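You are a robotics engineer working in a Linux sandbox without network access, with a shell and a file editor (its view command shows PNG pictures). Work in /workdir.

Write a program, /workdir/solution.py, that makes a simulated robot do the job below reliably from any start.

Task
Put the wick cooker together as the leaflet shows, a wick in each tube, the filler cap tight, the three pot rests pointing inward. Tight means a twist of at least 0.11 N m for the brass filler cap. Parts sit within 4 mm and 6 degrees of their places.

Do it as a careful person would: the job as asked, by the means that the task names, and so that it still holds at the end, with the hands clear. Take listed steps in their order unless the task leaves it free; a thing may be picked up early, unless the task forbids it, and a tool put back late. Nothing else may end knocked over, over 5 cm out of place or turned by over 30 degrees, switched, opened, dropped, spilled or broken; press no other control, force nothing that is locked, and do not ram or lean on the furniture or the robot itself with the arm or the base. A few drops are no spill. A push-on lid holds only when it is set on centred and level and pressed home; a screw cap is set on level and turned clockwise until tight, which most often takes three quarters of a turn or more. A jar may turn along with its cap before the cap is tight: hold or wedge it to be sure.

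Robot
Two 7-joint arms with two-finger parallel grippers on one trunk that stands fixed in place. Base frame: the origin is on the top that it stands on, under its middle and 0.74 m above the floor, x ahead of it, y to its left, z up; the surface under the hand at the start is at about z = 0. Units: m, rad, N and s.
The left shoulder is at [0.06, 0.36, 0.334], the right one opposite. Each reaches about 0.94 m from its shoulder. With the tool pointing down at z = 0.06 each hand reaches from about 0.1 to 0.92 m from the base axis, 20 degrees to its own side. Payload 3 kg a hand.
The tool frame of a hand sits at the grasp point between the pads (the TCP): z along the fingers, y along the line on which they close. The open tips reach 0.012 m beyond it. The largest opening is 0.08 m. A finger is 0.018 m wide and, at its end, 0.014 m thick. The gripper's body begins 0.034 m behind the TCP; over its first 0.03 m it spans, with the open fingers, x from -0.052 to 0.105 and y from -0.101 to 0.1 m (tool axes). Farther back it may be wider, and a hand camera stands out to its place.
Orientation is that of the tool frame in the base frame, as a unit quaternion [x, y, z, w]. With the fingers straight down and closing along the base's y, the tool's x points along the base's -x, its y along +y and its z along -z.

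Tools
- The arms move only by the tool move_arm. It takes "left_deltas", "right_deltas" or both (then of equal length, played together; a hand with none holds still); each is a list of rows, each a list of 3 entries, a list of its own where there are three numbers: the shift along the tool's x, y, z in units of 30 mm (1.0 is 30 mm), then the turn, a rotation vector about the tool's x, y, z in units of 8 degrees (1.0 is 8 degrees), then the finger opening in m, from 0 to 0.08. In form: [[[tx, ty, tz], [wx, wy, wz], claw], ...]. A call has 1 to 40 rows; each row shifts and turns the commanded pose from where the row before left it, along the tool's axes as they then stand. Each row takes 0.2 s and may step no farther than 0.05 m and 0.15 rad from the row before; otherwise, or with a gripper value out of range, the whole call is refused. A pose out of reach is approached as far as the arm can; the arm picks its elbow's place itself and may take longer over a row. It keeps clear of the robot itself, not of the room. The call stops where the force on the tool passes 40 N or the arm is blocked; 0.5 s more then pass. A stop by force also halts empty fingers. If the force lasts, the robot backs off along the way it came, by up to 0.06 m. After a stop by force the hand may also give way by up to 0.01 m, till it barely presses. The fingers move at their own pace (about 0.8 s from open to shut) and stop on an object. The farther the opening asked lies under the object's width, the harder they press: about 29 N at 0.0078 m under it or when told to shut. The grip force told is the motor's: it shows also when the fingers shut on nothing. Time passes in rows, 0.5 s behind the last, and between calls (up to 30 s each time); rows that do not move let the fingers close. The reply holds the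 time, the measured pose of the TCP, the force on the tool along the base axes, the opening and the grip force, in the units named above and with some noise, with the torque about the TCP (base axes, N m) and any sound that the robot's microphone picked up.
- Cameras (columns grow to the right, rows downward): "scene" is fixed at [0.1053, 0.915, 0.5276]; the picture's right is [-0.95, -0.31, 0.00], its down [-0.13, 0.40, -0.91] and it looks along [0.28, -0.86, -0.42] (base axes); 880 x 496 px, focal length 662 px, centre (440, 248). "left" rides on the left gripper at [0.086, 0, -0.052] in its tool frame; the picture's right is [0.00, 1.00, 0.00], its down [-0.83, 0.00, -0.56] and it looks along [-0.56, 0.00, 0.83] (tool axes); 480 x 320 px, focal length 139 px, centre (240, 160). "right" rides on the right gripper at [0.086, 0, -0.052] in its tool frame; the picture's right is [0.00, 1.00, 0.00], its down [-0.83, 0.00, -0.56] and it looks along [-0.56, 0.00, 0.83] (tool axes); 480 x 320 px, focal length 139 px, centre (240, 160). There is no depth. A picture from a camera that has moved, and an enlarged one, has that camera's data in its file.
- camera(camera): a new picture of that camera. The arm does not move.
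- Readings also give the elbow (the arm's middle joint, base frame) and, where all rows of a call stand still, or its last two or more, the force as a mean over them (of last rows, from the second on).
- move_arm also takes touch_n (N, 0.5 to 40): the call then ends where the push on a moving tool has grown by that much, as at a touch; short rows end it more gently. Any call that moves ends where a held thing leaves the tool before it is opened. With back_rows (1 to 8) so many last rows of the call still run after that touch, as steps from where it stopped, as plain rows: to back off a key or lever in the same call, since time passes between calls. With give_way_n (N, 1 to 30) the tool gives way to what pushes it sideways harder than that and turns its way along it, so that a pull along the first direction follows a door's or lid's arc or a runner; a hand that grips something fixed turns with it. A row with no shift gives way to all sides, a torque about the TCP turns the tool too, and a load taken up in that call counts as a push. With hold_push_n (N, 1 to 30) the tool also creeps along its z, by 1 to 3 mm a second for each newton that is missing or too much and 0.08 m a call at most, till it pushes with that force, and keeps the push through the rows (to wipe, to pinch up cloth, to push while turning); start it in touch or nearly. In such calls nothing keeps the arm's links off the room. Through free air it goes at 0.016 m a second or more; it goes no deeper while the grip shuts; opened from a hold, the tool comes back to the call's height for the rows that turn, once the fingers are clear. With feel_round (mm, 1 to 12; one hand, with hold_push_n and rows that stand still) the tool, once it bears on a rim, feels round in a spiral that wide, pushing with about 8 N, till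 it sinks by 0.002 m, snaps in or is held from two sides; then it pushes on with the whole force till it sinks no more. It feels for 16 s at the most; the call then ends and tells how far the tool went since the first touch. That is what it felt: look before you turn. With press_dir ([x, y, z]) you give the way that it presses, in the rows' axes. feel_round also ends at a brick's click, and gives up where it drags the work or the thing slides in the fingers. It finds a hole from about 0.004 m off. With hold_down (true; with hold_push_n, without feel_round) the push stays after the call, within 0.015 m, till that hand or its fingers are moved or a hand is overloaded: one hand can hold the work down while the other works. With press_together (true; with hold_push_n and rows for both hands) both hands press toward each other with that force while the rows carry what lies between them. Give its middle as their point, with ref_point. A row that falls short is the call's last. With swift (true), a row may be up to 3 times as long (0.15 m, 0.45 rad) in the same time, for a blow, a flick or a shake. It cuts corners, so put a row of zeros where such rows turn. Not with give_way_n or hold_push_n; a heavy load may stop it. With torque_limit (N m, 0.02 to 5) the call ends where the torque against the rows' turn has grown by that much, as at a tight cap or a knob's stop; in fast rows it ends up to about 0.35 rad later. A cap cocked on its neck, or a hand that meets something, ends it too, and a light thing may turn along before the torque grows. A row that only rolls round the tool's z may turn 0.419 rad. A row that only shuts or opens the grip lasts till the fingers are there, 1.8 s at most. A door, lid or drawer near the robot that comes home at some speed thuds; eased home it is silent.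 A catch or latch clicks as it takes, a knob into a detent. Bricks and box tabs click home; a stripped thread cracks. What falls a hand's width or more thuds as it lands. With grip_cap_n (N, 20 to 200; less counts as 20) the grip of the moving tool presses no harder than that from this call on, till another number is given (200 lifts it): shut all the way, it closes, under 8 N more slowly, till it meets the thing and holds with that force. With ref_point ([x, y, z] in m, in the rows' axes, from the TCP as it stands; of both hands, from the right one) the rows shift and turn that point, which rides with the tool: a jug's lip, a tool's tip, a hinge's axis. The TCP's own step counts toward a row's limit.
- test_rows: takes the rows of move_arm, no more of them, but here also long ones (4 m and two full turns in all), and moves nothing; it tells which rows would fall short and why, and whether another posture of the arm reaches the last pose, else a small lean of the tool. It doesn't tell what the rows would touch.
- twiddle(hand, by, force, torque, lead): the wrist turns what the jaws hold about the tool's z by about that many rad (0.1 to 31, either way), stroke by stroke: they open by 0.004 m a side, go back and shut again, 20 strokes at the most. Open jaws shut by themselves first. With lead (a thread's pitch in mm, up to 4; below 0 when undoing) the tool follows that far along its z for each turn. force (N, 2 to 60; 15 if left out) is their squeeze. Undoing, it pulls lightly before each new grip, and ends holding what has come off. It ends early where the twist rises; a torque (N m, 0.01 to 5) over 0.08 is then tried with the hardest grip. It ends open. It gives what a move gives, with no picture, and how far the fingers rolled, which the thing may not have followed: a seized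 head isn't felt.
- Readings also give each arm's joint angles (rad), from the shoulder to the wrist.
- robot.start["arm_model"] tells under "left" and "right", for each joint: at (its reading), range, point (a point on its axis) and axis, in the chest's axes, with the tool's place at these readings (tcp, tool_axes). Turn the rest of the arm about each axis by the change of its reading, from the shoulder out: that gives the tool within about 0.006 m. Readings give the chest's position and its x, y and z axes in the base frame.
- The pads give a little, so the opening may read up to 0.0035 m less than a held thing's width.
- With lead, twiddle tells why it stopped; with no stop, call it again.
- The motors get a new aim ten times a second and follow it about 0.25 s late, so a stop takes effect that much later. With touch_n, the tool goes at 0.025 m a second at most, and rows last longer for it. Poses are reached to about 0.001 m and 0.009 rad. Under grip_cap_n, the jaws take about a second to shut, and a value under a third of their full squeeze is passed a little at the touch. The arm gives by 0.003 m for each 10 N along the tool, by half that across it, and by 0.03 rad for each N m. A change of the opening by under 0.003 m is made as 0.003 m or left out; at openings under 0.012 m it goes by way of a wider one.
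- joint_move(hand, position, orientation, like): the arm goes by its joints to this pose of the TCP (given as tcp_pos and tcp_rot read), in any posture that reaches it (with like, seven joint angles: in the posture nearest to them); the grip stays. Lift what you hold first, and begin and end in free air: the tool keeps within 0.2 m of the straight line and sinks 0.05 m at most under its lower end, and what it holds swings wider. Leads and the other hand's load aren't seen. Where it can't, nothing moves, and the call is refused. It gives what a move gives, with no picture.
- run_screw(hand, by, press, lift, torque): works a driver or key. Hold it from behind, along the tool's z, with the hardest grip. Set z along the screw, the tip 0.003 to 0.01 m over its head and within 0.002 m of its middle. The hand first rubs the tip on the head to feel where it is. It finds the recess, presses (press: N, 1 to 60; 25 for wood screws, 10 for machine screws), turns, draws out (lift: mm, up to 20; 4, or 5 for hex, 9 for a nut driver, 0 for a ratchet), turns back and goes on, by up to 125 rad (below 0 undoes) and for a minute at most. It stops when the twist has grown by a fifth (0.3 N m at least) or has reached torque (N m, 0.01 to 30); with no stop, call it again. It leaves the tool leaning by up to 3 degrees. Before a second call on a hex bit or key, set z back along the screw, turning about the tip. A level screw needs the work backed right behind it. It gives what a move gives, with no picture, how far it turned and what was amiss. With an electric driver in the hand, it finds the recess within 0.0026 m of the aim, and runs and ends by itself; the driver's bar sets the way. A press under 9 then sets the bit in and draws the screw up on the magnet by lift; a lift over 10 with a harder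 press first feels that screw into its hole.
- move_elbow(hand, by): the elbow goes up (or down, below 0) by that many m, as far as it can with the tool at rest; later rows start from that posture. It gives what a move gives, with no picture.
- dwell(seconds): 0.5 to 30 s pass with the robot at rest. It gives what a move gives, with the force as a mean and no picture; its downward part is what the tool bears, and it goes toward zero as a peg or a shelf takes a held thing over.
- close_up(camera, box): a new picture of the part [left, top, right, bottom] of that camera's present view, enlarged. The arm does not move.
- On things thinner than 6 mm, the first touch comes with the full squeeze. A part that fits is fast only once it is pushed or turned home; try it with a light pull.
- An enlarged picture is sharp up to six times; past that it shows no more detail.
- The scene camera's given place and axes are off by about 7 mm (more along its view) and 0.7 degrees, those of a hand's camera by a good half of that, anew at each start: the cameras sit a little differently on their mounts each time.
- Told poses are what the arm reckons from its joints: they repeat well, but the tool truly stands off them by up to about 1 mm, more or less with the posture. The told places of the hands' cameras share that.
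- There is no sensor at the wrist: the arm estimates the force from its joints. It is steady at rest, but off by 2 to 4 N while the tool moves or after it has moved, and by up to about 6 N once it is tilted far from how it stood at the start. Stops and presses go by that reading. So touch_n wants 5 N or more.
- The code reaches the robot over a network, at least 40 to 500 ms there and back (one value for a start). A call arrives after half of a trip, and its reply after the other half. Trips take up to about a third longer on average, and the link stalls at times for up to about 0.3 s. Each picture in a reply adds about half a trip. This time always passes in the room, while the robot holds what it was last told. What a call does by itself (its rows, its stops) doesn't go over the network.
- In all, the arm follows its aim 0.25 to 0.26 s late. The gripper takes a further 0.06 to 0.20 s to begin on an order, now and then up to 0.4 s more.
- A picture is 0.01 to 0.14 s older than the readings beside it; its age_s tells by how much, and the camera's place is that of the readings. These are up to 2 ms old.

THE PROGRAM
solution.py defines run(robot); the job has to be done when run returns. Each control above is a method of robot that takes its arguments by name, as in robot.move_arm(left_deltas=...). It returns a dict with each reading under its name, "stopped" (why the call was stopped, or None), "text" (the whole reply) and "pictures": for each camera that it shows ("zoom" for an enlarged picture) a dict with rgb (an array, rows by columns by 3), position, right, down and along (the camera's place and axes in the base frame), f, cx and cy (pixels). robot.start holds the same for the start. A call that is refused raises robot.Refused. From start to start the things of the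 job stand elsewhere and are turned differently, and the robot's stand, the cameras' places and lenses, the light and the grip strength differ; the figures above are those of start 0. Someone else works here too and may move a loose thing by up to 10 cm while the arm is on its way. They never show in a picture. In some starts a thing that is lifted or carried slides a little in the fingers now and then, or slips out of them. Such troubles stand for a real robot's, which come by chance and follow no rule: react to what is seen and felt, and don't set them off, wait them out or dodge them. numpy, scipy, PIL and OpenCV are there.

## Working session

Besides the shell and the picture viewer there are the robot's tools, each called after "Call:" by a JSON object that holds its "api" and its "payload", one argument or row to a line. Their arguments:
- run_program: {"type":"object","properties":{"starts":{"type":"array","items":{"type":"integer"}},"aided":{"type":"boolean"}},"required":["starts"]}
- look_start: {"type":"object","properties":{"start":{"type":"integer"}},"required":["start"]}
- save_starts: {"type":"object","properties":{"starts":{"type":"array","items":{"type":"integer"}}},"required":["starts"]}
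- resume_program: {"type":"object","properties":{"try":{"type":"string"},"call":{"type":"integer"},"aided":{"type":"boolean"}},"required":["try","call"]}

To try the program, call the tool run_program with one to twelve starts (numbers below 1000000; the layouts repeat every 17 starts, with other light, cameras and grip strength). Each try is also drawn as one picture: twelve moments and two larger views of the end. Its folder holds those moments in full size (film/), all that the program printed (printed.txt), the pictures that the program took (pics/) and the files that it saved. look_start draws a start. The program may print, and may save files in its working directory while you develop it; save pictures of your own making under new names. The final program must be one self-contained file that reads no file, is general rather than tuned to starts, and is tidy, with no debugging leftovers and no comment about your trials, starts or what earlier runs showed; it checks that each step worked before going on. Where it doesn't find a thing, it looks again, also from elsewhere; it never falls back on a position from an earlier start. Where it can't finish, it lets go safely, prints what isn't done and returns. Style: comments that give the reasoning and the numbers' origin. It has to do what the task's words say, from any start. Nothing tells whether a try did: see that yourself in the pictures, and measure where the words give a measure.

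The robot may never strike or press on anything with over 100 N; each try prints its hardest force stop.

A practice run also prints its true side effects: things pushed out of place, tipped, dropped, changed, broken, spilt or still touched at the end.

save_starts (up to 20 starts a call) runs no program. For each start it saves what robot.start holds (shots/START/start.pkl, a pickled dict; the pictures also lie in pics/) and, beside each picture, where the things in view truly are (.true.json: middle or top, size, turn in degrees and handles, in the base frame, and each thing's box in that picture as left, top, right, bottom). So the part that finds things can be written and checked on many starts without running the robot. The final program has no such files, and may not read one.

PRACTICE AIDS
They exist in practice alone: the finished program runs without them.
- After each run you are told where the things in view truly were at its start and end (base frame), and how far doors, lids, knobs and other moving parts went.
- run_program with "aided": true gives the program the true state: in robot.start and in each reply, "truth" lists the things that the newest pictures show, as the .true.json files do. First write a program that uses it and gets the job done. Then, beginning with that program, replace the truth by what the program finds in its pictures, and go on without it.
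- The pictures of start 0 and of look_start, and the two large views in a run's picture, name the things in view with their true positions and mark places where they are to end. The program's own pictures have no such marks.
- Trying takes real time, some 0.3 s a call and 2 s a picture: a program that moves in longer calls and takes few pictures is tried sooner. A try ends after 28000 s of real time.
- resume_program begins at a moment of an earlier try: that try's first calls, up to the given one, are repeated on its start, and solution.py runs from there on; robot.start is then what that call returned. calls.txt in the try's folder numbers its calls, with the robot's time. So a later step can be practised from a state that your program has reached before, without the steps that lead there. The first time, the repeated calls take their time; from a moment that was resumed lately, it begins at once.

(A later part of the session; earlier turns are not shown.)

View /workdir/v/a.png

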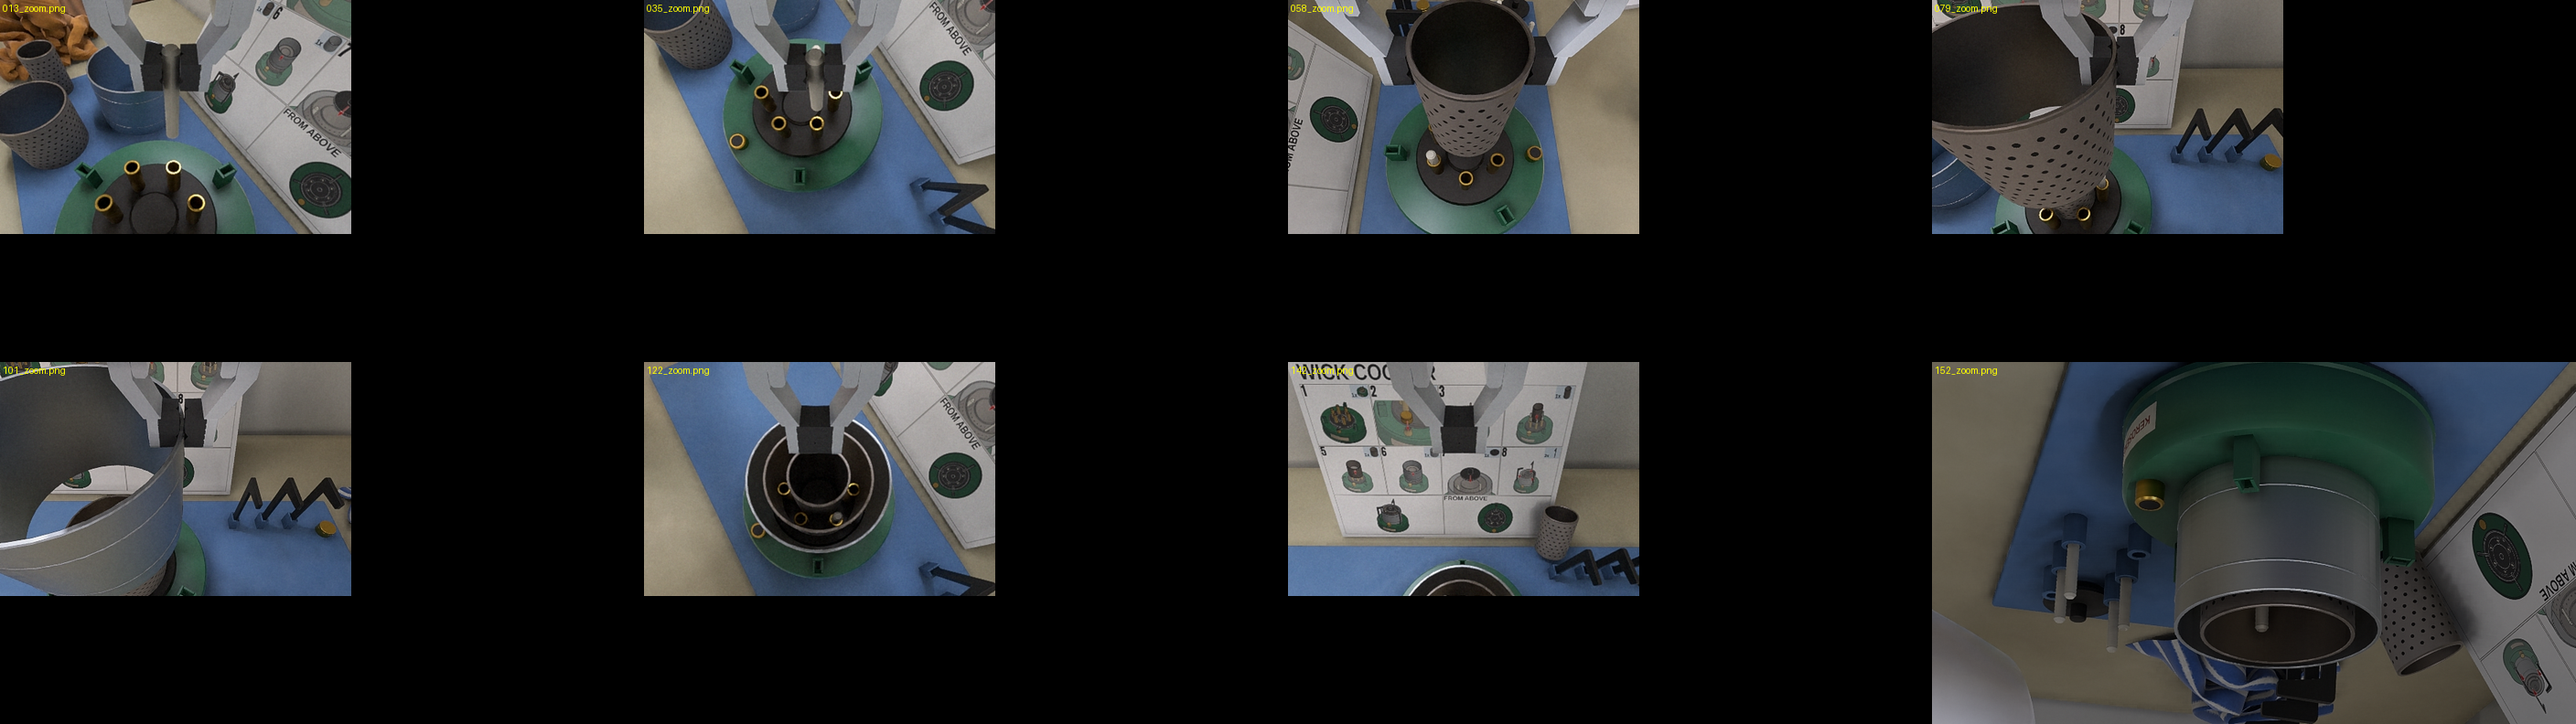

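```bash
cd /workdir; ls; cat src/b_arm.py; cat xhead.py; cat geo.py
```

```text
ba1.py
corr0L.npy
corr0R.npy
geo.py
m1.py
m2.py
m3.py
m4.py
mont.py
pics
runs
shots
solution.py
src
start0
truth_all.txt
v
xhead.py
xlib.py
# ----------------------------------------------------------------------------------------------
# Arms
# ----------------------------------------------------------------------------------------------
UP = np.array([0., 0., 1.])
DOWN = np.diag([-1., 1., -1.])  # fingers down, closing along y, camera on the robot's side


class Trouble(Exception):
    """A step went wrong in a way that a new look and another attempt may mend."""


def unit(v):
    return v / np.linalg.norm(v, axis=-1, keepdims=True)


def wrap(angle):
    return (angle + np.pi) % (2 * np.pi) - np.pi


def turn(rotvec):
    return Rotation.from_rotvec(rotvec).as_matrix()


def rotvec_of(matrix):
    return Rotation.from_matrix(matrix).as_rotvec()


def swing(axis):
    """The rotation vector of the shortest turn from straight up to this axis."""
    side = np.cross(UP, axis)
    size = np.linalg.norm(side)
    return side * np.arctan2(size, axis[2]) / size if size > 1e-9 else np.zeros(3)


def heading(angle):
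    return np.array([np.cos(angle), np.sin(angle), 0.])


def tool_rotation(yaw, lean=0.):
    """Fingers down with the camera looking towards `yaw`; a lean swings the fingers that way too."""
    return turn(UP * yaw) @ turn([0., -lean, 0.]) @ DOWN


class Arm:
    """One arm, moved to poses in the base frame.

    Rows count from the commanded pose, which the robot does not tell, so it is tracked here (`aim`).
    """

    def __init__(self, robot, side):
        self.robot, self.side = robot, side
        self.sign = 1 if side == 'left' else -1
        start = robot.start
        self.shoulder = (np.array(start['chest position'])
                         + np.array(start['arm_model'][side]['point'][0]) @ np.array(start['chest axes']))
        self.read(start)
        self.aim = self.p, self.R
        self.jaw = min(self.width, 0.08)
        self.mount = np.zeros(6)  # the camera's true shift and turn against its told place
        self.calibrated = False

    def read(self, reply):
        self.p = np.array(reply[self.side + '_tcp_pos'])
        self.R = Rotation.from_quat(reply[self.side + '_tcp_rot']).as_matrix()
        self.width = reply[self.side + '_grip_width']
        self.force = np.array(reply[self.side + '_contact_force'])
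        self.torque = np.array(reply[self.side + '_ft_torque'])
        self.joints = np.array(reply[self.side + '_joint angles'])
        return reply

    def posture(self, p, R):
        """The elbow-up posture for a tool pose: (room to the nearest limit in rad, wrist roll, elbow, wrist).

        Link lengths and ranges are those of robot.start["arm_model"]. This is a quick first sieve
        and tells which way round the wrist has to turn; test_rows has the last word.
        """
        upper, fore = np.hypot(.316, .0825), np.hypot(.384, .0825)
        z = R[:, 2]
        flange = p - .207 * z - self.shoulder
        along = unit(flange * [1, 1, 0])
        for _ in range(8):  # the wrist stands .088 m off the tool's axis, towards the forearm
            out = unit(along - (along @ z) * z + 1e-9)
            wrist = flange - .088 * out
            radial = unit(wrist * [1, 1, 0])
            reach = np.clip(np.linalg.norm(wrist), .1, .7192)
            slope = np.arctan2(wrist @ radial, wrist[2])
            rise = slope - np.arccos((upper**2 + reach**2 - fore**2) / (2 * upper * reach))
            fall = slope + np.arccos((fore**2 + reach**2 - upper**2) / (2 * fore * reach)) + .2116
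            along = np.sin(fall) * radial + np.cos(fall) * UP
        q2 = rise - .2554
        q4 = fall - q2
        q6 = np.arctan2(along @ out, along @ z)
        if (z @ radial) * np.cos(fall) - z[2] * np.sin(fall) < 0:  # the wrist would have to flip over
            q6 = -q6
        roll = np.arctan2(np.cross(out, -R[:, 0]) @ -z, out @ -R[:, 0])
        roll = wrap(roll + self.sign * .785)  # 0 in the middle of the last joint's range of +-2.86
        room = min(3.03 - q4, q4 - .75, 1.3 + q2, q6 - .1, 2.9 - q6, 2.7 - abs(roll),
                   5 * (wrist @ radial - .14))
        elbow = upper * (np.sin(rise) * radial + np.cos(rise) * UP)
        return room, roll, self.shoulder + elbow, self.shoulder + wrist

    def polar(self, p, R):
        """A pose as numbers to sweep between: bearing, radius, height, unwrapped yaw, lean vector."""
        d = p - self.shoulder
        bearing = np.arctan2(d[1], d[0])
        lean = swing(-R[:, 2])
        flat = turn(-lean) @ R
        yaw = np.arctan2(-flat[1, 0], -flat[0, 0])
        expected = bearing + self.posture(p, R)[1] - self.sign * .785
        return np.r_[bearing, np.hypot(d[0], d[1]), p[2], expected + wrap(yaw - expected), lean[:2]]

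    def sweep(self, first, last):
        """Poses on an arc about the arm's base, which keeps out of the unreachable middle."""
        a, b = self.polar(*first), self.polar(*last)
        d = b - a
        length = np.linalg.norm([d[0] * max(a[1], b[1]), d[1], d[2]])
        poses = []
        for share in self.shares(max(length / .04, np.linalg.norm(d[3:]) / .125)):
            v = a + share * d
            p = self.shoulder * [1, 1, 0] + v[1] * heading(v[0]) + v[2] * UP
            poses.append((p, turn([v[4], v[5], 0]) @ tool_rotation(v[3])))
        return poses

    def line(self, first, last, step=.03):
        spin = rotvec_of(first[1].T @ last[1])
        count = max(np.linalg.norm(last[0] - first[0]) / step, np.linalg.norm(spin) / .1)
        return [(first[0] + s * (last[0] - first[0]), first[1] @ turn(s * spin)) for s in self.shares(count)]

    @staticmethod
    def shares(count):
        """Shares of a way in steps of at most 1 / count, with a gentle start and end."""
        steps = np.ones(max(1, int(np.ceil(count))))
        if len(steps) > 1:
            steps = np.r_[.4, steps, .4]
        return np.cumsum(steps) / steps.sum()

    def rows(self, poses):
        p0, R0 = self.aim
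        rows = []
        for p, R in poses:
            rows.append([(R0.T @ (p - p0) / .03).tolist(), (rotvec_of(R0.T @ R) / np.radians(8)).tolist(),
                         float(self.jaw)])
            p0, R0 = p, R
        return rows

    def reaches(self, poses):
        """Whether the robot can follow these poses without meeting a limit or itself."""
        kept = poses[::-1][::int(np.ceil(len(poses) / 40))][::-1]
        try:
            return 'every row is in reach' in self.robot.test_rows(**{self.side + '_deltas': self.rows(kept)})['text']
        except self.robot.Refused:
            return False

    def follow(self, poses, **options):
        """Move through the poses; returns why the robot stopped early, or None."""
        for first in range(0, len(poses), 40):
            part = poses[first:first + 40]
            travelled = np.linalg.norm(part[-1][0] - self.aim[0])
            reply = self.read(self.robot.move_arm(**{self.side + '_deltas': self.rows(part)}, **options))
            p, R = part[-1]
            miss, twist = self.p - p, rotvec_of(R.T @ self.R)
            if reply['stopped'] or np.linalg.norm(miss) > .005 or np.linalg.norm(twist) > .04:
                self.aim = self.p, self.R
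                return reply['stopped'] or 'fell short'
            # Joint friction leaves a random miss of up to 1 mm; only a lasting one is a drift of the aim.
            gain = .3 if travelled > .02 else 0.
            self.aim = p + gain * miss, R @ turn(gain * twist)
        return None

    def go(self, p, R=None, step=.03, **options):
        return self.follow(self.line(self.aim, (p, self.aim[1] if R is None else R), step), **options)

    def set_jaw(self, opening):
        self.jaw = opening
        self.follow([self.aim])
        return self.width
import numpy as np, cv2, pickle, time
from scipy.spatial.transform import Rotation
from scipy.optimize import least_squares
import numpy as np, cv2, pickle
from scipy.spatial.transform import Rotation as Rot
from scipy.optimize import least_squares
from PIL import Image, ImageDraw
class Cam:
    def __init__(s, pic, corr=np.zeros(6), fk=1.0):
        R = np.array([pic['right'],pic['down'],pic['along']],float).T
        U,_,Vt=np.linalg.svd(R); R=U@Vt
        s.c = np.array(pic['position'])+R@corr[:3]
        s.R = R@Rot.from_rotvec(corr[3:6]).as_matrix()
        s.f=pic['f']*fk; s.pp=np.array([pic['cx'],pic['cy']])-0.5; s.rgb=pic['rgb']
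    def proj(s,P):
        d=(np.asarray(P)-s.c)@s.R
        return s.pp+s.f*d[...,:2]/d[...,2:]
    def ray(s,uv):
        uv=np.asarray(uv,float)
        d=np.concatenate([(uv-s.pp)/s.f,np.ones(uv.shape[:-1]+(1,))],-1)
        return d@s.R.T
    def onz(s,uv,z):
        d=s.ray(uv); return s.c+d*((z-s.c[2])/d[...,2:])
    def sample(s,P):
        uv=s.proj(P).astype(np.float32)
        return cv2.remap(s.rgb,uv[...,0],uv[...,1],cv2.INTER_CUBIC)
    def plane(s,o,ex,ey,w,h,res):
        a=np.arange(-w/2,w/2,res); b=np.arange(-h/2,h/2,res)
        P=np.array(o)+a[None,:,None]*np.array(ex)+b[:,None,None]*np.array(ey)
        return s.sample(P)
def circle(c,r,n=64,ax=None):
    t=np.linspace(0,2*np.pi,n,endpoint=False)
    P=np.stack([r*np.cos(t),r*np.sin(t),0*t],1)
    if ax is not None:
        ax=np.array(ax)/np.linalg.norm(ax); v=np.cross([0,0,1],ax); s=np.linalg.norm(v)
        if s>1e-9: P=Rot.from_rotvec(v/s*np.arctan2(s,ax[2])).apply(P)
    return P+c
def draw(cam,curves,scale=2,col=(255,0,255)):
    im=cv2.resize(cam.rgb,None,fx=scale,fy=scale,interpolation=cv2.INTER_CUBIC).copy()
    for P in curves:
        uv=(cam.proj(P)+.5)*scale-.5
        cv2.polylines(im,[np.round(uv*16).astype(np.int32)],True,col,1,cv2.LINE_AA,4)
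    return im
def tile(ims,cols):
    h=max(i.shape[0] for i in ims); w=max(i.shape[1] for i in ims)
    W=np.zeros((h*((len(ims)+cols-1)//cols),w*cols,3),np.uint8)
    for k,i in enumerate(ims):
        if i.ndim==2: i=np.dstack([i]*3)
        W[(k//cols)*h:(k//cols)*h+i.shape[0],(k%cols)*w:(k%cols)*w+i.shape[1]]=i
    return W
def show(im,name='v/a.png'): Image.fromarray(np.asarray(im).astype(np.uint8)).save(name)
```

```bash
cd /workdir; cat solution.py; cat xlib.py; ls runs; ls shots/0; ls shots/0/pics
```

```text
import numpy as np, cv2, pickle, time
from scipy.spatial.transform import Rotation
from scipy.optimize import least_squares
# ----------------------------------------------------------------------------------------------
# Arms
# ----------------------------------------------------------------------------------------------
UP = np.array([0., 0., 1.])
DOWN = np.diag([-1., 1., -1.])  # fingers down, closing along y, camera on the robot's side


class Trouble(Exception):
    """A step went wrong in a way that a new look and another attempt may mend."""


def unit(v):
    return v / np.linalg.norm(v, axis=-1, keepdims=True)


def wrap(angle):
    return (angle + np.pi) % (2 * np.pi) - np.pi


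def turn(rotvec):
    return Rotation.from_rotvec(rotvec).as_matrix()


def rotvec_of(matrix):
    return Rotation.from_matrix(matrix).as_rotvec()


def swing(axis):
    """The rotation vector of the shortest turn from straight up to this axis."""
    side = np.cross(UP, axis)
    size = np.linalg.norm(side)
    return side * np.arctan2(size, axis[2]) / size if size > 1e-9 else np.zeros(3)


def heading(angle):
    return np.array([np.cos(angle), np.sin(angle), 0.])


def tool_rotation(yaw, lean=0.):
    """Fingers down with the camera looking towards `yaw`; a lean swings the fingers that way too."""
    return turn(UP * yaw) @ turn([0., -lean, 0.]) @ DOWN


class Arm:
    """One arm, moved to poses in the base frame.

    Rows count from the commanded pose, which the robot does not tell, so it is tracked here (`aim`).
    """

    def __init__(self, robot, side):
        self.robot, self.side = robot, side
        self.sign = 1 if side == 'left' else -1
        start = robot.start
        self.shoulder = (np.array(start['chest position'])
                         + np.array(start['arm_model'][side]['point'][0]) @ np.array(start['chest axes']))
        self.read(start)
        self.aim = self.p, self.R
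        self.jaw = min(self.width, 0.08)
        self.mount = np.zeros(6)  # the camera's true shift and turn against its told place
        self.calibrated = False

    def read(self, reply):
        self.p = np.array(reply[self.side + '_tcp_pos'])
        self.R = Rotation.from_quat(reply[self.side + '_tcp_rot']).as_matrix()
        self.width = reply[self.side + '_grip_width']
        self.force = np.array(reply[self.side + '_contact_force'])
        self.torque = np.array(reply[self.side + '_ft_torque'])
        self.joints = np.array(reply[self.side + '_joint angles'])
        return reply

    def posture(self, p, R):
        """The elbow-up posture for a tool pose: (room to the nearest limit in rad, wrist roll, elbow, wrist).

        Link lengths and ranges are those of robot.start["arm_model"]. This is a quick first sieve
        and tells which way round the wrist has to turn; test_rows has the last word.
        """
        upper, fore = np.hypot(.316, .0825), np.hypot(.384, .0825)
        z = R[:, 2]
        flange = p - .207 * z - self.shoulder
        along = unit(flange * [1, 1, 0])
        for _ in range(8):  # the wrist stands .088 m off the tool's axis, towards the forearm
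            out = unit(along - (along @ z) * z + 1e-9)
            wrist = flange - .088 * out
            radial = unit(wrist * [1, 1, 0])
            reach = np.clip(np.linalg.norm(wrist), .1, .7192)
            slope = np.arctan2(wrist @ radial, wrist[2])
            rise = slope - np.arccos((upper**2 + reach**2 - fore**2) / (2 * upper * reach))
            fall = slope + np.arccos((fore**2 + reach**2 - upper**2) / (2 * fore * reach)) + .2116
            along = np.sin(fall) * radial + np.cos(fall) * UP
        q2 = rise - .2554
        q4 = fall - q2
        q6 = np.arctan2(along @ out, along @ z)
        if (z @ radial) * np.cos(fall) - z[2] * np.sin(fall) < 0:  # the wrist would have to flip over
            q6 = -q6
        roll = np.arctan2(np.cross(out, -R[:, 0]) @ -z, out @ -R[:, 0])
        roll = wrap(roll + self.sign * .785)  # 0 in the middle of the last joint's range of +-2.86
        room = min(3.03 - q4, q4 - .75, 1.3 + q2, q6 - .1, 2.9 - q6, 2.7 - abs(roll),
                   5 * (wrist @ radial - .14))
        elbow = upper * (np.sin(rise) * radial + np.cos(rise) * UP)
        return room, roll, self.shoulder + elbow, self.shoulder + wrist

    def polar(self, p, R):
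        """A pose as numbers to sweep between: bearing, radius, height, unwrapped yaw, lean vector."""
        d = p - self.shoulder
        bearing = np.arctan2(d[1], d[0])
        lean = swing(-R[:, 2])
        flat = turn(-lean) @ R
        yaw = np.arctan2(-flat[1, 0], -flat[0, 0])
        expected = bearing + self.posture(p, R)[1] - self.sign * .785
        return np.r_[bearing, np.hypot(d[0], d[1]), p[2], expected + wrap(yaw - expected), lean[:2]]

    def sweep(self, first, last):
        """Poses on an arc about the arm's base, which keeps out of the unreachable middle."""
        a, b = self.polar(*first), self.polar(*last)
        d = b - a
        length = np.linalg.norm([d[0] * max(a[1], b[1]), d[1], d[2]])
        poses = []
        for share in self.shares(max(length / .04, np.linalg.norm(d[3:]) / .125)):
            v = a + share * d
            p = self.shoulder * [1, 1, 0] + v[1] * heading(v[0]) + v[2] * UP
            poses.append((p, turn([v[4], v[5], 0]) @ tool_rotation(v[3])))
        return poses

    def line(self, first, last, step=.03):
        spin = rotvec_of(first[1].T @ last[1])
        count = max(np.linalg.norm(last[0] - first[0]) / step, np.linalg.norm(spin) / .1)
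        return [(first[0] + s * (last[0] - first[0]), first[1] @ turn(s * spin)) for s in self.shares(count)]

    @staticmethod
    def shares(count):
        """Shares of a way in steps of at most 1 / count, with a gentle start and end."""
        steps = np.ones(max(1, int(np.ceil(count))))
        if len(steps) > 1:
            steps = np.r_[.4, steps, .4]
        return np.cumsum(steps) / steps.sum()

    def rows(self, poses):
        p0, R0 = self.aim
        rows = []
        for p, R in poses:
            rows.append([(R0.T @ (p - p0) / .03).tolist(), (rotvec_of(R0.T @ R) / np.radians(8)).tolist(),
                         float(self.jaw)])
            p0, R0 = p, R
        return rows

    def reaches(self, poses):
        """Whether the robot can follow these poses without meeting a limit or itself."""
        kept = poses[::-1][::int(np.ceil(len(poses) / 40))][::-1]
        try:
            return 'every row is in reach' in self.robot.test_rows(**{self.side + '_deltas': self.rows(kept)})['text']
        except self.robot.Refused:
            return False

    def follow(self, poses, **options):
        """Move through the poses; returns why the robot stopped early, or None."""
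        for first in range(0, len(poses), 40):
            part = poses[first:first + 40]
            travelled = np.linalg.norm(part[-1][0] - self.aim[0])
            reply = self.read(self.robot.move_arm(**{self.side + '_deltas': self.rows(part)}, **options))
            p, R = part[-1]
            miss, twist = self.p - p, rotvec_of(R.T @ self.R)
            if reply['stopped'] or np.linalg.norm(miss) > .005 or np.linalg.norm(twist) > .04:
                self.aim = self.p, self.R
                return reply['stopped'] or 'fell short'
            # Joint friction leaves a random miss of up to 1 mm; only a lasting one is a drift of the aim.
            gain = .3 if travelled > .02 else 0.
            self.aim = p + gain * miss, R @ turn(gain * twist)
        return None

    def go(self, p, R=None, step=.03, **options):
        return self.follow(self.line(self.aim, (p, self.aim[1] if R is None else R), step), **options)

    def set_jaw(self, opening):
        self.jaw = opening
        self.follow([self.aim])
        return self.width

def st(a,tag=''):
    print(tag, a.p.round(4), 'F',a.force,'w',a.width)
def tr(robot,cam,names):
    r=robot.camera(camera=cam)
    for t in r['truth']:
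        if any(n in t['name'] for n in names) and t['centre'][2]>.08: print('   TRUE',t['name'],t['centre'],t['yaw'],t['tilt'],t['foot_top_z'])
def pp(robot,a,name,p,R,q,Q,op,high,hover,low,rel=None):
    p=np.array(p); q=np.array(q)
    a.jaw=op
    print(name, a.follow(a.sweep(a.aim,(np.r_[p[:2],high],R))))
    print(a.go(p+[0,0,.025])); print(a.go(p,step=.005,touch_n=7)); a.set_jaw(0); st(a,'grip')
    a.go(p+[0,0,.04],step=.01); a.go(np.r_[p[:2],high]); st(a,'lifted')
    a.follow(a.sweep(a.aim,(np.r_[q[:2],high],Q))); tr(robot,a.side,[name])
    robot.close_up(camera=a.side,box=[120,100,360,260])
    a.go(np.r_[q[:2],hover],step=.015)
    print(a.go(np.r_[q[:2],low],step=.004,touch_n=7)); st(a,'placed'); tr(robot,a.side,[name])
    a.set_jaw(rel or op); st(a,'open'); tr(robot,a.side,[name])
    a.go(a.aim[0]+[0,0,.02],step=.005);a.go(np.r_[q[:2],high]); tr(robot,a.side,[name])
def run(robot):
    a=Arm(robot,'right'); l=Arm(robot,'left'); r_=np.radians
    l.follow(l.sweep(l.aim,(np.array([.42,.45,.35]),tool_rotation(0))))
    C=np.array([.3618,.0687,0])
    pp(robot,a,'wick',[.3018,-.1013,.066],tool_rotation(r_(45)),C+.038*heading(r_(30)),tool_rotation(r_(60)),.022,.22,.18,.12)
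    pp(robot,a,'wick',[.2518,-.1973,.066],tool_rotation(r_(30),-r_(25)),C+.038*heading(r_(-90)),tool_rotation(r_(60),-r_(25)),.022,.22,.18,.12)
    a.follow(a.sweep(a.aim,(np.array([.42,-.38,.35]),tool_rotation(0))))
    C=np.array([.3622,.0691,0])
    pp(robot,l,'narrow',[.3112,.405,.084],tool_rotation(r_(0),-r_(15)),C,tool_rotation(r_(-90),-r_(15)),.076,.24,.20,.14,.066)
    pp(robot,l,'wide',[.2812,.272-.048,.088],tool_rotation(r_(0)),C+[0,-.048,0],tool_rotation(r_(0)),.02,.27,.25,.14,.008)
    pp(robot,l,'shield',[.4322,.279-.065,.102],tool_rotation(r_(0)),C+[0,-.065,0],tool_rotation(r_(0)),.02,.28,.265,.14,.008)
    l.follow(l.sweep(l.aim,(np.array([.42,.45,.35]),tool_rotation(0))))
    C=np.array([.3618,.0687,0])
    pp(robot,a,'spreader',[.2569,-.2571,.034],tool_rotation(r_(28),-r_(25)),C,tool_rotation(r_(60),-r_(25)),.03,.24,.195,.16)
    pp(robot,a,'rest',[.4500,-.0965,.128],tool_rotation(0)@turn([0,0,0]),C+[.0815,0,0],turn([0,r_(1.3),0])@tool_rotation(0),.025,.33,.22,.17)
    robot.close_up(camera='scene',box=[380,180,560,340])
import numpy as np, time, pickle
from scipy.spatial.transform import Rotation as Rot

DOWN = np.diag([-1., 1., -1.])
CAM_P = np.array([0.086, 0, -0.052])
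def yawR(a, pitch=0., roll=0.):
    """pitch>0 swings the fingers forward (the way the camera looks)"""
    return Rot.from_euler('z', a, degrees=True).as_matrix() @ Rot.from_euler('y', -pitch, degrees=True).as_matrix() @ Rot.from_euler('x', roll, degrees=True).as_matrix() @ DOWN

class H:
    def __init__(s, robot):
        s.r = robot; s.last = robot.start; s.grip = {h: robot.start[h+'_grip_width'] for h in ('left','right')}
        s.log = []
    def pose(s, h):
        return np.array(s.last[h+'_tcp_pos']), Rot.from_quat(s.last[h+'_tcp_rot']).as_matrix()
    def rows(s, h, p, R, step=.04, astep=.13, via=None):
        p0, R0 = s.pose(h); p = np.array(p, float)
        rv = Rot.from_matrix(R0.T @ R).as_rotvec()
        n = int(max(1, np.ceil(np.linalg.norm(p-p0)/step), np.ceil(np.linalg.norm(rv)/astep)))
        rows = []; Rc = R0
        for i in range(n):
            rows.append([list(Rc.T @ (p-p0)/n/.03), list(rv/n/np.radians(8)), s.grip[h]])
            Rc = Rc @ Rot.from_rotvec(rv/n).as_matrix()
        return rows
    def go(s, h, p, R, step=.04, **kw):
        s.last = s.r.move_arm(**{h+'_deltas': s.rows(h,p,R,step)}, **kw)
        print('go', h, np.round(p,4), '->', s.last[h+'_tcp_pos'], s.last['stopped'], s.last[h+'_contact_force'], s.last[h+'_grip_width'], s.last['time_s'])
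        return s.last
    def cam_at(s, h, c, R):
        return s.go(h, np.array(c) - R @ CAM_P, R)
    def zoom(s, h, pt, z, tag=''):
        p, R = s.pose(h)
        c = p + R @ CAM_P
        right = R @ [0,1,0]; down = R @ [-0.8268,0,-0.5624]; along = R @ [-0.5624,0,0.8268]
        d = np.array(pt) - c
        u = 240 + 139.2 * (d@right)/(d@along); v = 160 + 139.2*(d@down)/(d@along)
        w, hh = 240/z, 160/z
        u = min(max(u, w), 480-w); v = min(max(v, hh), 320-hh)
        r = s.r.close_up(camera=h, box=[int(round(u-w)), int(round(v-hh)), int(round(u-w))+int(2*w), int(round(v-hh))+int(2*hh)])
        s.log.append(dict(tag=tag, hand=h, p=p, R=R, q=s.last[h+'_joint angles'], pic=r['pictures']['zoom'], truth=r.get('truth')))
        return r
    def save(s):
        pickle.dump(s.log, open('log.pkl','wb'))
002_start0
003_start0
004_start0
005_start0
006_start0
007_start0
008_start0
009_start0
pics
start.pkl
000_left.json
000_left.png
000_left.true.json
000_right.json
000_right.png
000_right.true.json
000_scene.json
000_scene.png
000_scene.true.json
```

View /workdir/start0/pics/000_scene.png

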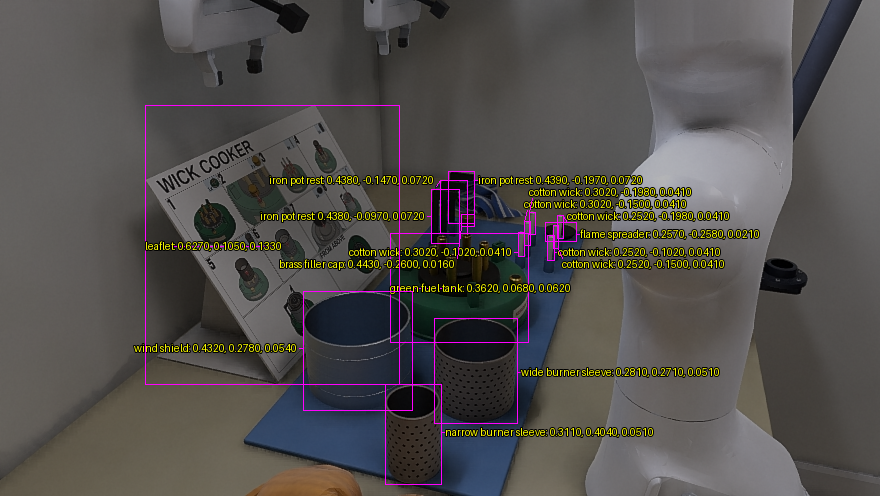

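```bash
cd /workdir; python3 -c "
import json
for t in json.load(open('shots/0/pics/000_left.true.json')): print(t)
" | cut -c1-400; head -c 3000 truth_all.txt; cat mont.py; python3 mont.py v/a.png 2 0 1.5 shots/0/pics/000_left.png shots/0/pics/000_right.png shots/9/pics/000_left.png shots/9/pics/000_right.png
```

```text
time_s
things
== start 0
  L [0.636, 0.1736, 0.3741] R [0.6085, -0.3092, 0.3429] chest [-0.0, 0.0, 0.334] [1.0, 0.0004, 0.0] scene [0.1053 0.915  0.5276] 661.6 139.2 139.2
   green fuel tank [0.362, 0.068, 0.062] [0.212, 0.212, 0.108] -90.0 0 [0.008, 0.116] 
   cotton wick [0.252, -0.102, 0.041] [0.009, 0.009, 0.066] -90.0 0 [0.008, 0.074] 
   cotton wick [0.252, -0.15, 0.041] [0.009, 0.009, 0.066] -90.0 0 [0.008, 0.074] 
   cotton wick [0.252, -0.198, 0.041] [0.009, 0.009, 0.066] -90.0 0 [0.008, 0.074] 
   cotton wick [0.302, -0.102, 0.041] [0.009, 0.009, 0.066] -90.0 0 [0.008, 0.074] 
   cotton wick [0.302, -0.15, 0.041] [0.009, 0.009, 0.066] -90.0 0 [0.008, 0.074] 
   cotton wick [0.302, -0.198, 0.041] [0.009, 0.009, 0.066] -90.0 0 [0.008, 0.074] 
   narrow burner sleeve [0.311, 0.404, 0.051] [0.058, 0.058, 0.085] -13.0 0 [0.008, 0.093] 
   wide burner sleeve [0.281, 0.271, 0.051] [0.099, 0.099, 0.085] 110.0 0 [0.008, 0.093] 
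   wind shield [0.432, 0.278, 0.054] [0.133, 0.133, 0.092] -90.0 0 [0.008, 0.1] 
   flame spreader [0.257, -0.258, 0.021] [0.06, 0.06, 0.026] -87.0 0 [0.008, 0.034] 
   iron pot rest [0.438, -0.097, 0.072] [0.046, 0.005, 0.128] 0.0 1 [0.007, 0.136] 
   iron pot rest [0.438, -0.147, 0.072] [0.046, 0.005, 0.128] 0.0 1 [0.007, 0.136] 
   iron pot rest [0.439, -0.197, 0.072] [0.046, 0.005, 0.128] 0.0 1 [0.007, 0.136] 
   brass filler cap [0.443, -0.26, 0.016] [0.027, 0.027, 0.016] 75.0 0 [0.008, 0.024] 
   leaflet [0.627, 0.105, 0.133] [0.42, 0.193, 0.265] -90.0 0 [0.0, 0.265] 
== start 1
  L [0.5457, 0.1223, 0.303] R [0.5178, -0.3384, 0.377] chest [-0.0001, 0.0001, 0.3341] [1.0, 0.0004, 0.0] scene [-0.0266 -0.0064  1.0555] 649.4 139.2 139.2
   green fuel tank [0.333, -0.002, 0.062] [0.212, 0.212, 0.108] 83.0 0 [0.008, 0.116] 
   cotton wick [0.252, -0.152, 0.041] [0.009, 0.009, 0.066] -90.0 0 [0.008, 0.074] 
   cotton wick [0.252, -0.2, 0.041] [0.009, 0.009, 0.066] -90.0 0 [0.008, 0.074] 
   cotton wick [0.252, -0.248, 0.041] [0.009, 0.009, 0.066] -90.0 0 [0.008, 0.074] 
   cotton wick [0.302, -0.152, 0.041] [0.009, 0.009, 0.066] -90.0 0 [0.008, 0.074] 
   cotton wick [0.302, -0.2, 0.041] [0.009, 0.009, 0.066] -90.0 0 [0.008, 0.074] 
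   cotton wick [0.302, -0.248, 0.041] [0.009, 0.009, 0.066] -90.0 0 [0.008, 0.074] 
   narrow burner sleeve [0.258, 0.358, 0.051] [0.058, 0.058, 0.085] -170.0 0 [0.008, 0.093] 
   wide burner sleeve [0.094, 0.127, 0.043] [0.099, 0.099, 0.085] 57.0 0 [0.0, 0.085] 
   wind shield [0.432, 0.228, 0.054] [0.133, 0.133, 0.092] -90.0 0 [0.008, 0.1] 
   flame spreader [0.342, -0.304, 0.021] [0.06, 0.06, 0.026] -90.0 0 [0.008, 0.034] 
   iron pot rest [0.438, -0.147, 0.072] [0.046, 0.005, 0.128] 0.0 1 [0.007, 0.136] 
   iron pot rest [0.439, -0.197, 0.072] [0.046, 0.005, 0.128] 0.0 1 [0.007, 0.136] 
   iron pot rest [0.439, -0.247, 0.072] [0.046, 0.005, 0.128] 0.0 1 [0.007, 0.136] 
   brass filler cap [0.407, -0.347, 0.014] [0.027, 0.027, 0.016] -88.0 33 [0.0, 0.028] 
   leaflet [0.629, -0.002, 0.133] [0.42, 0.193, 0.import sys
from PIL import Image, ImageDraw
def mont(files, out, cols=2, rot=False, scale=1.0, label=True):
    ims=[Image.open(f).convert('RGB') for f in files]
    if rot: ims=[i.rotate(180) for i in ims]
    ims=[i.resize((int(i.width*scale),int(i.height*scale)),Image.LANCZOS) for i in ims]
    w=max(i.width for i in ims); h=max(i.height for i in ims)
    W=Image.new('RGB',(w*cols,h*((len(ims)+cols-1)//cols)))
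    d=ImageDraw.Draw(W)
    for k,i in enumerate(ims):
        W.paste(i,((k%cols)*w,(k//cols)*h))
        if label: d.text(((k%cols)*w+3,(k//cols)*h+3),files[k].split('/')[-1],fill=(255,255,0))
    W.save(out)
if __name__=='__main__':
    out,cols,rot,scale=sys.argv[1],int(sys.argv[2]),int(sys.argv[3]),float(sys.argv[4])
    mont(sys.argv[5:],out,cols,rot,scale)
```

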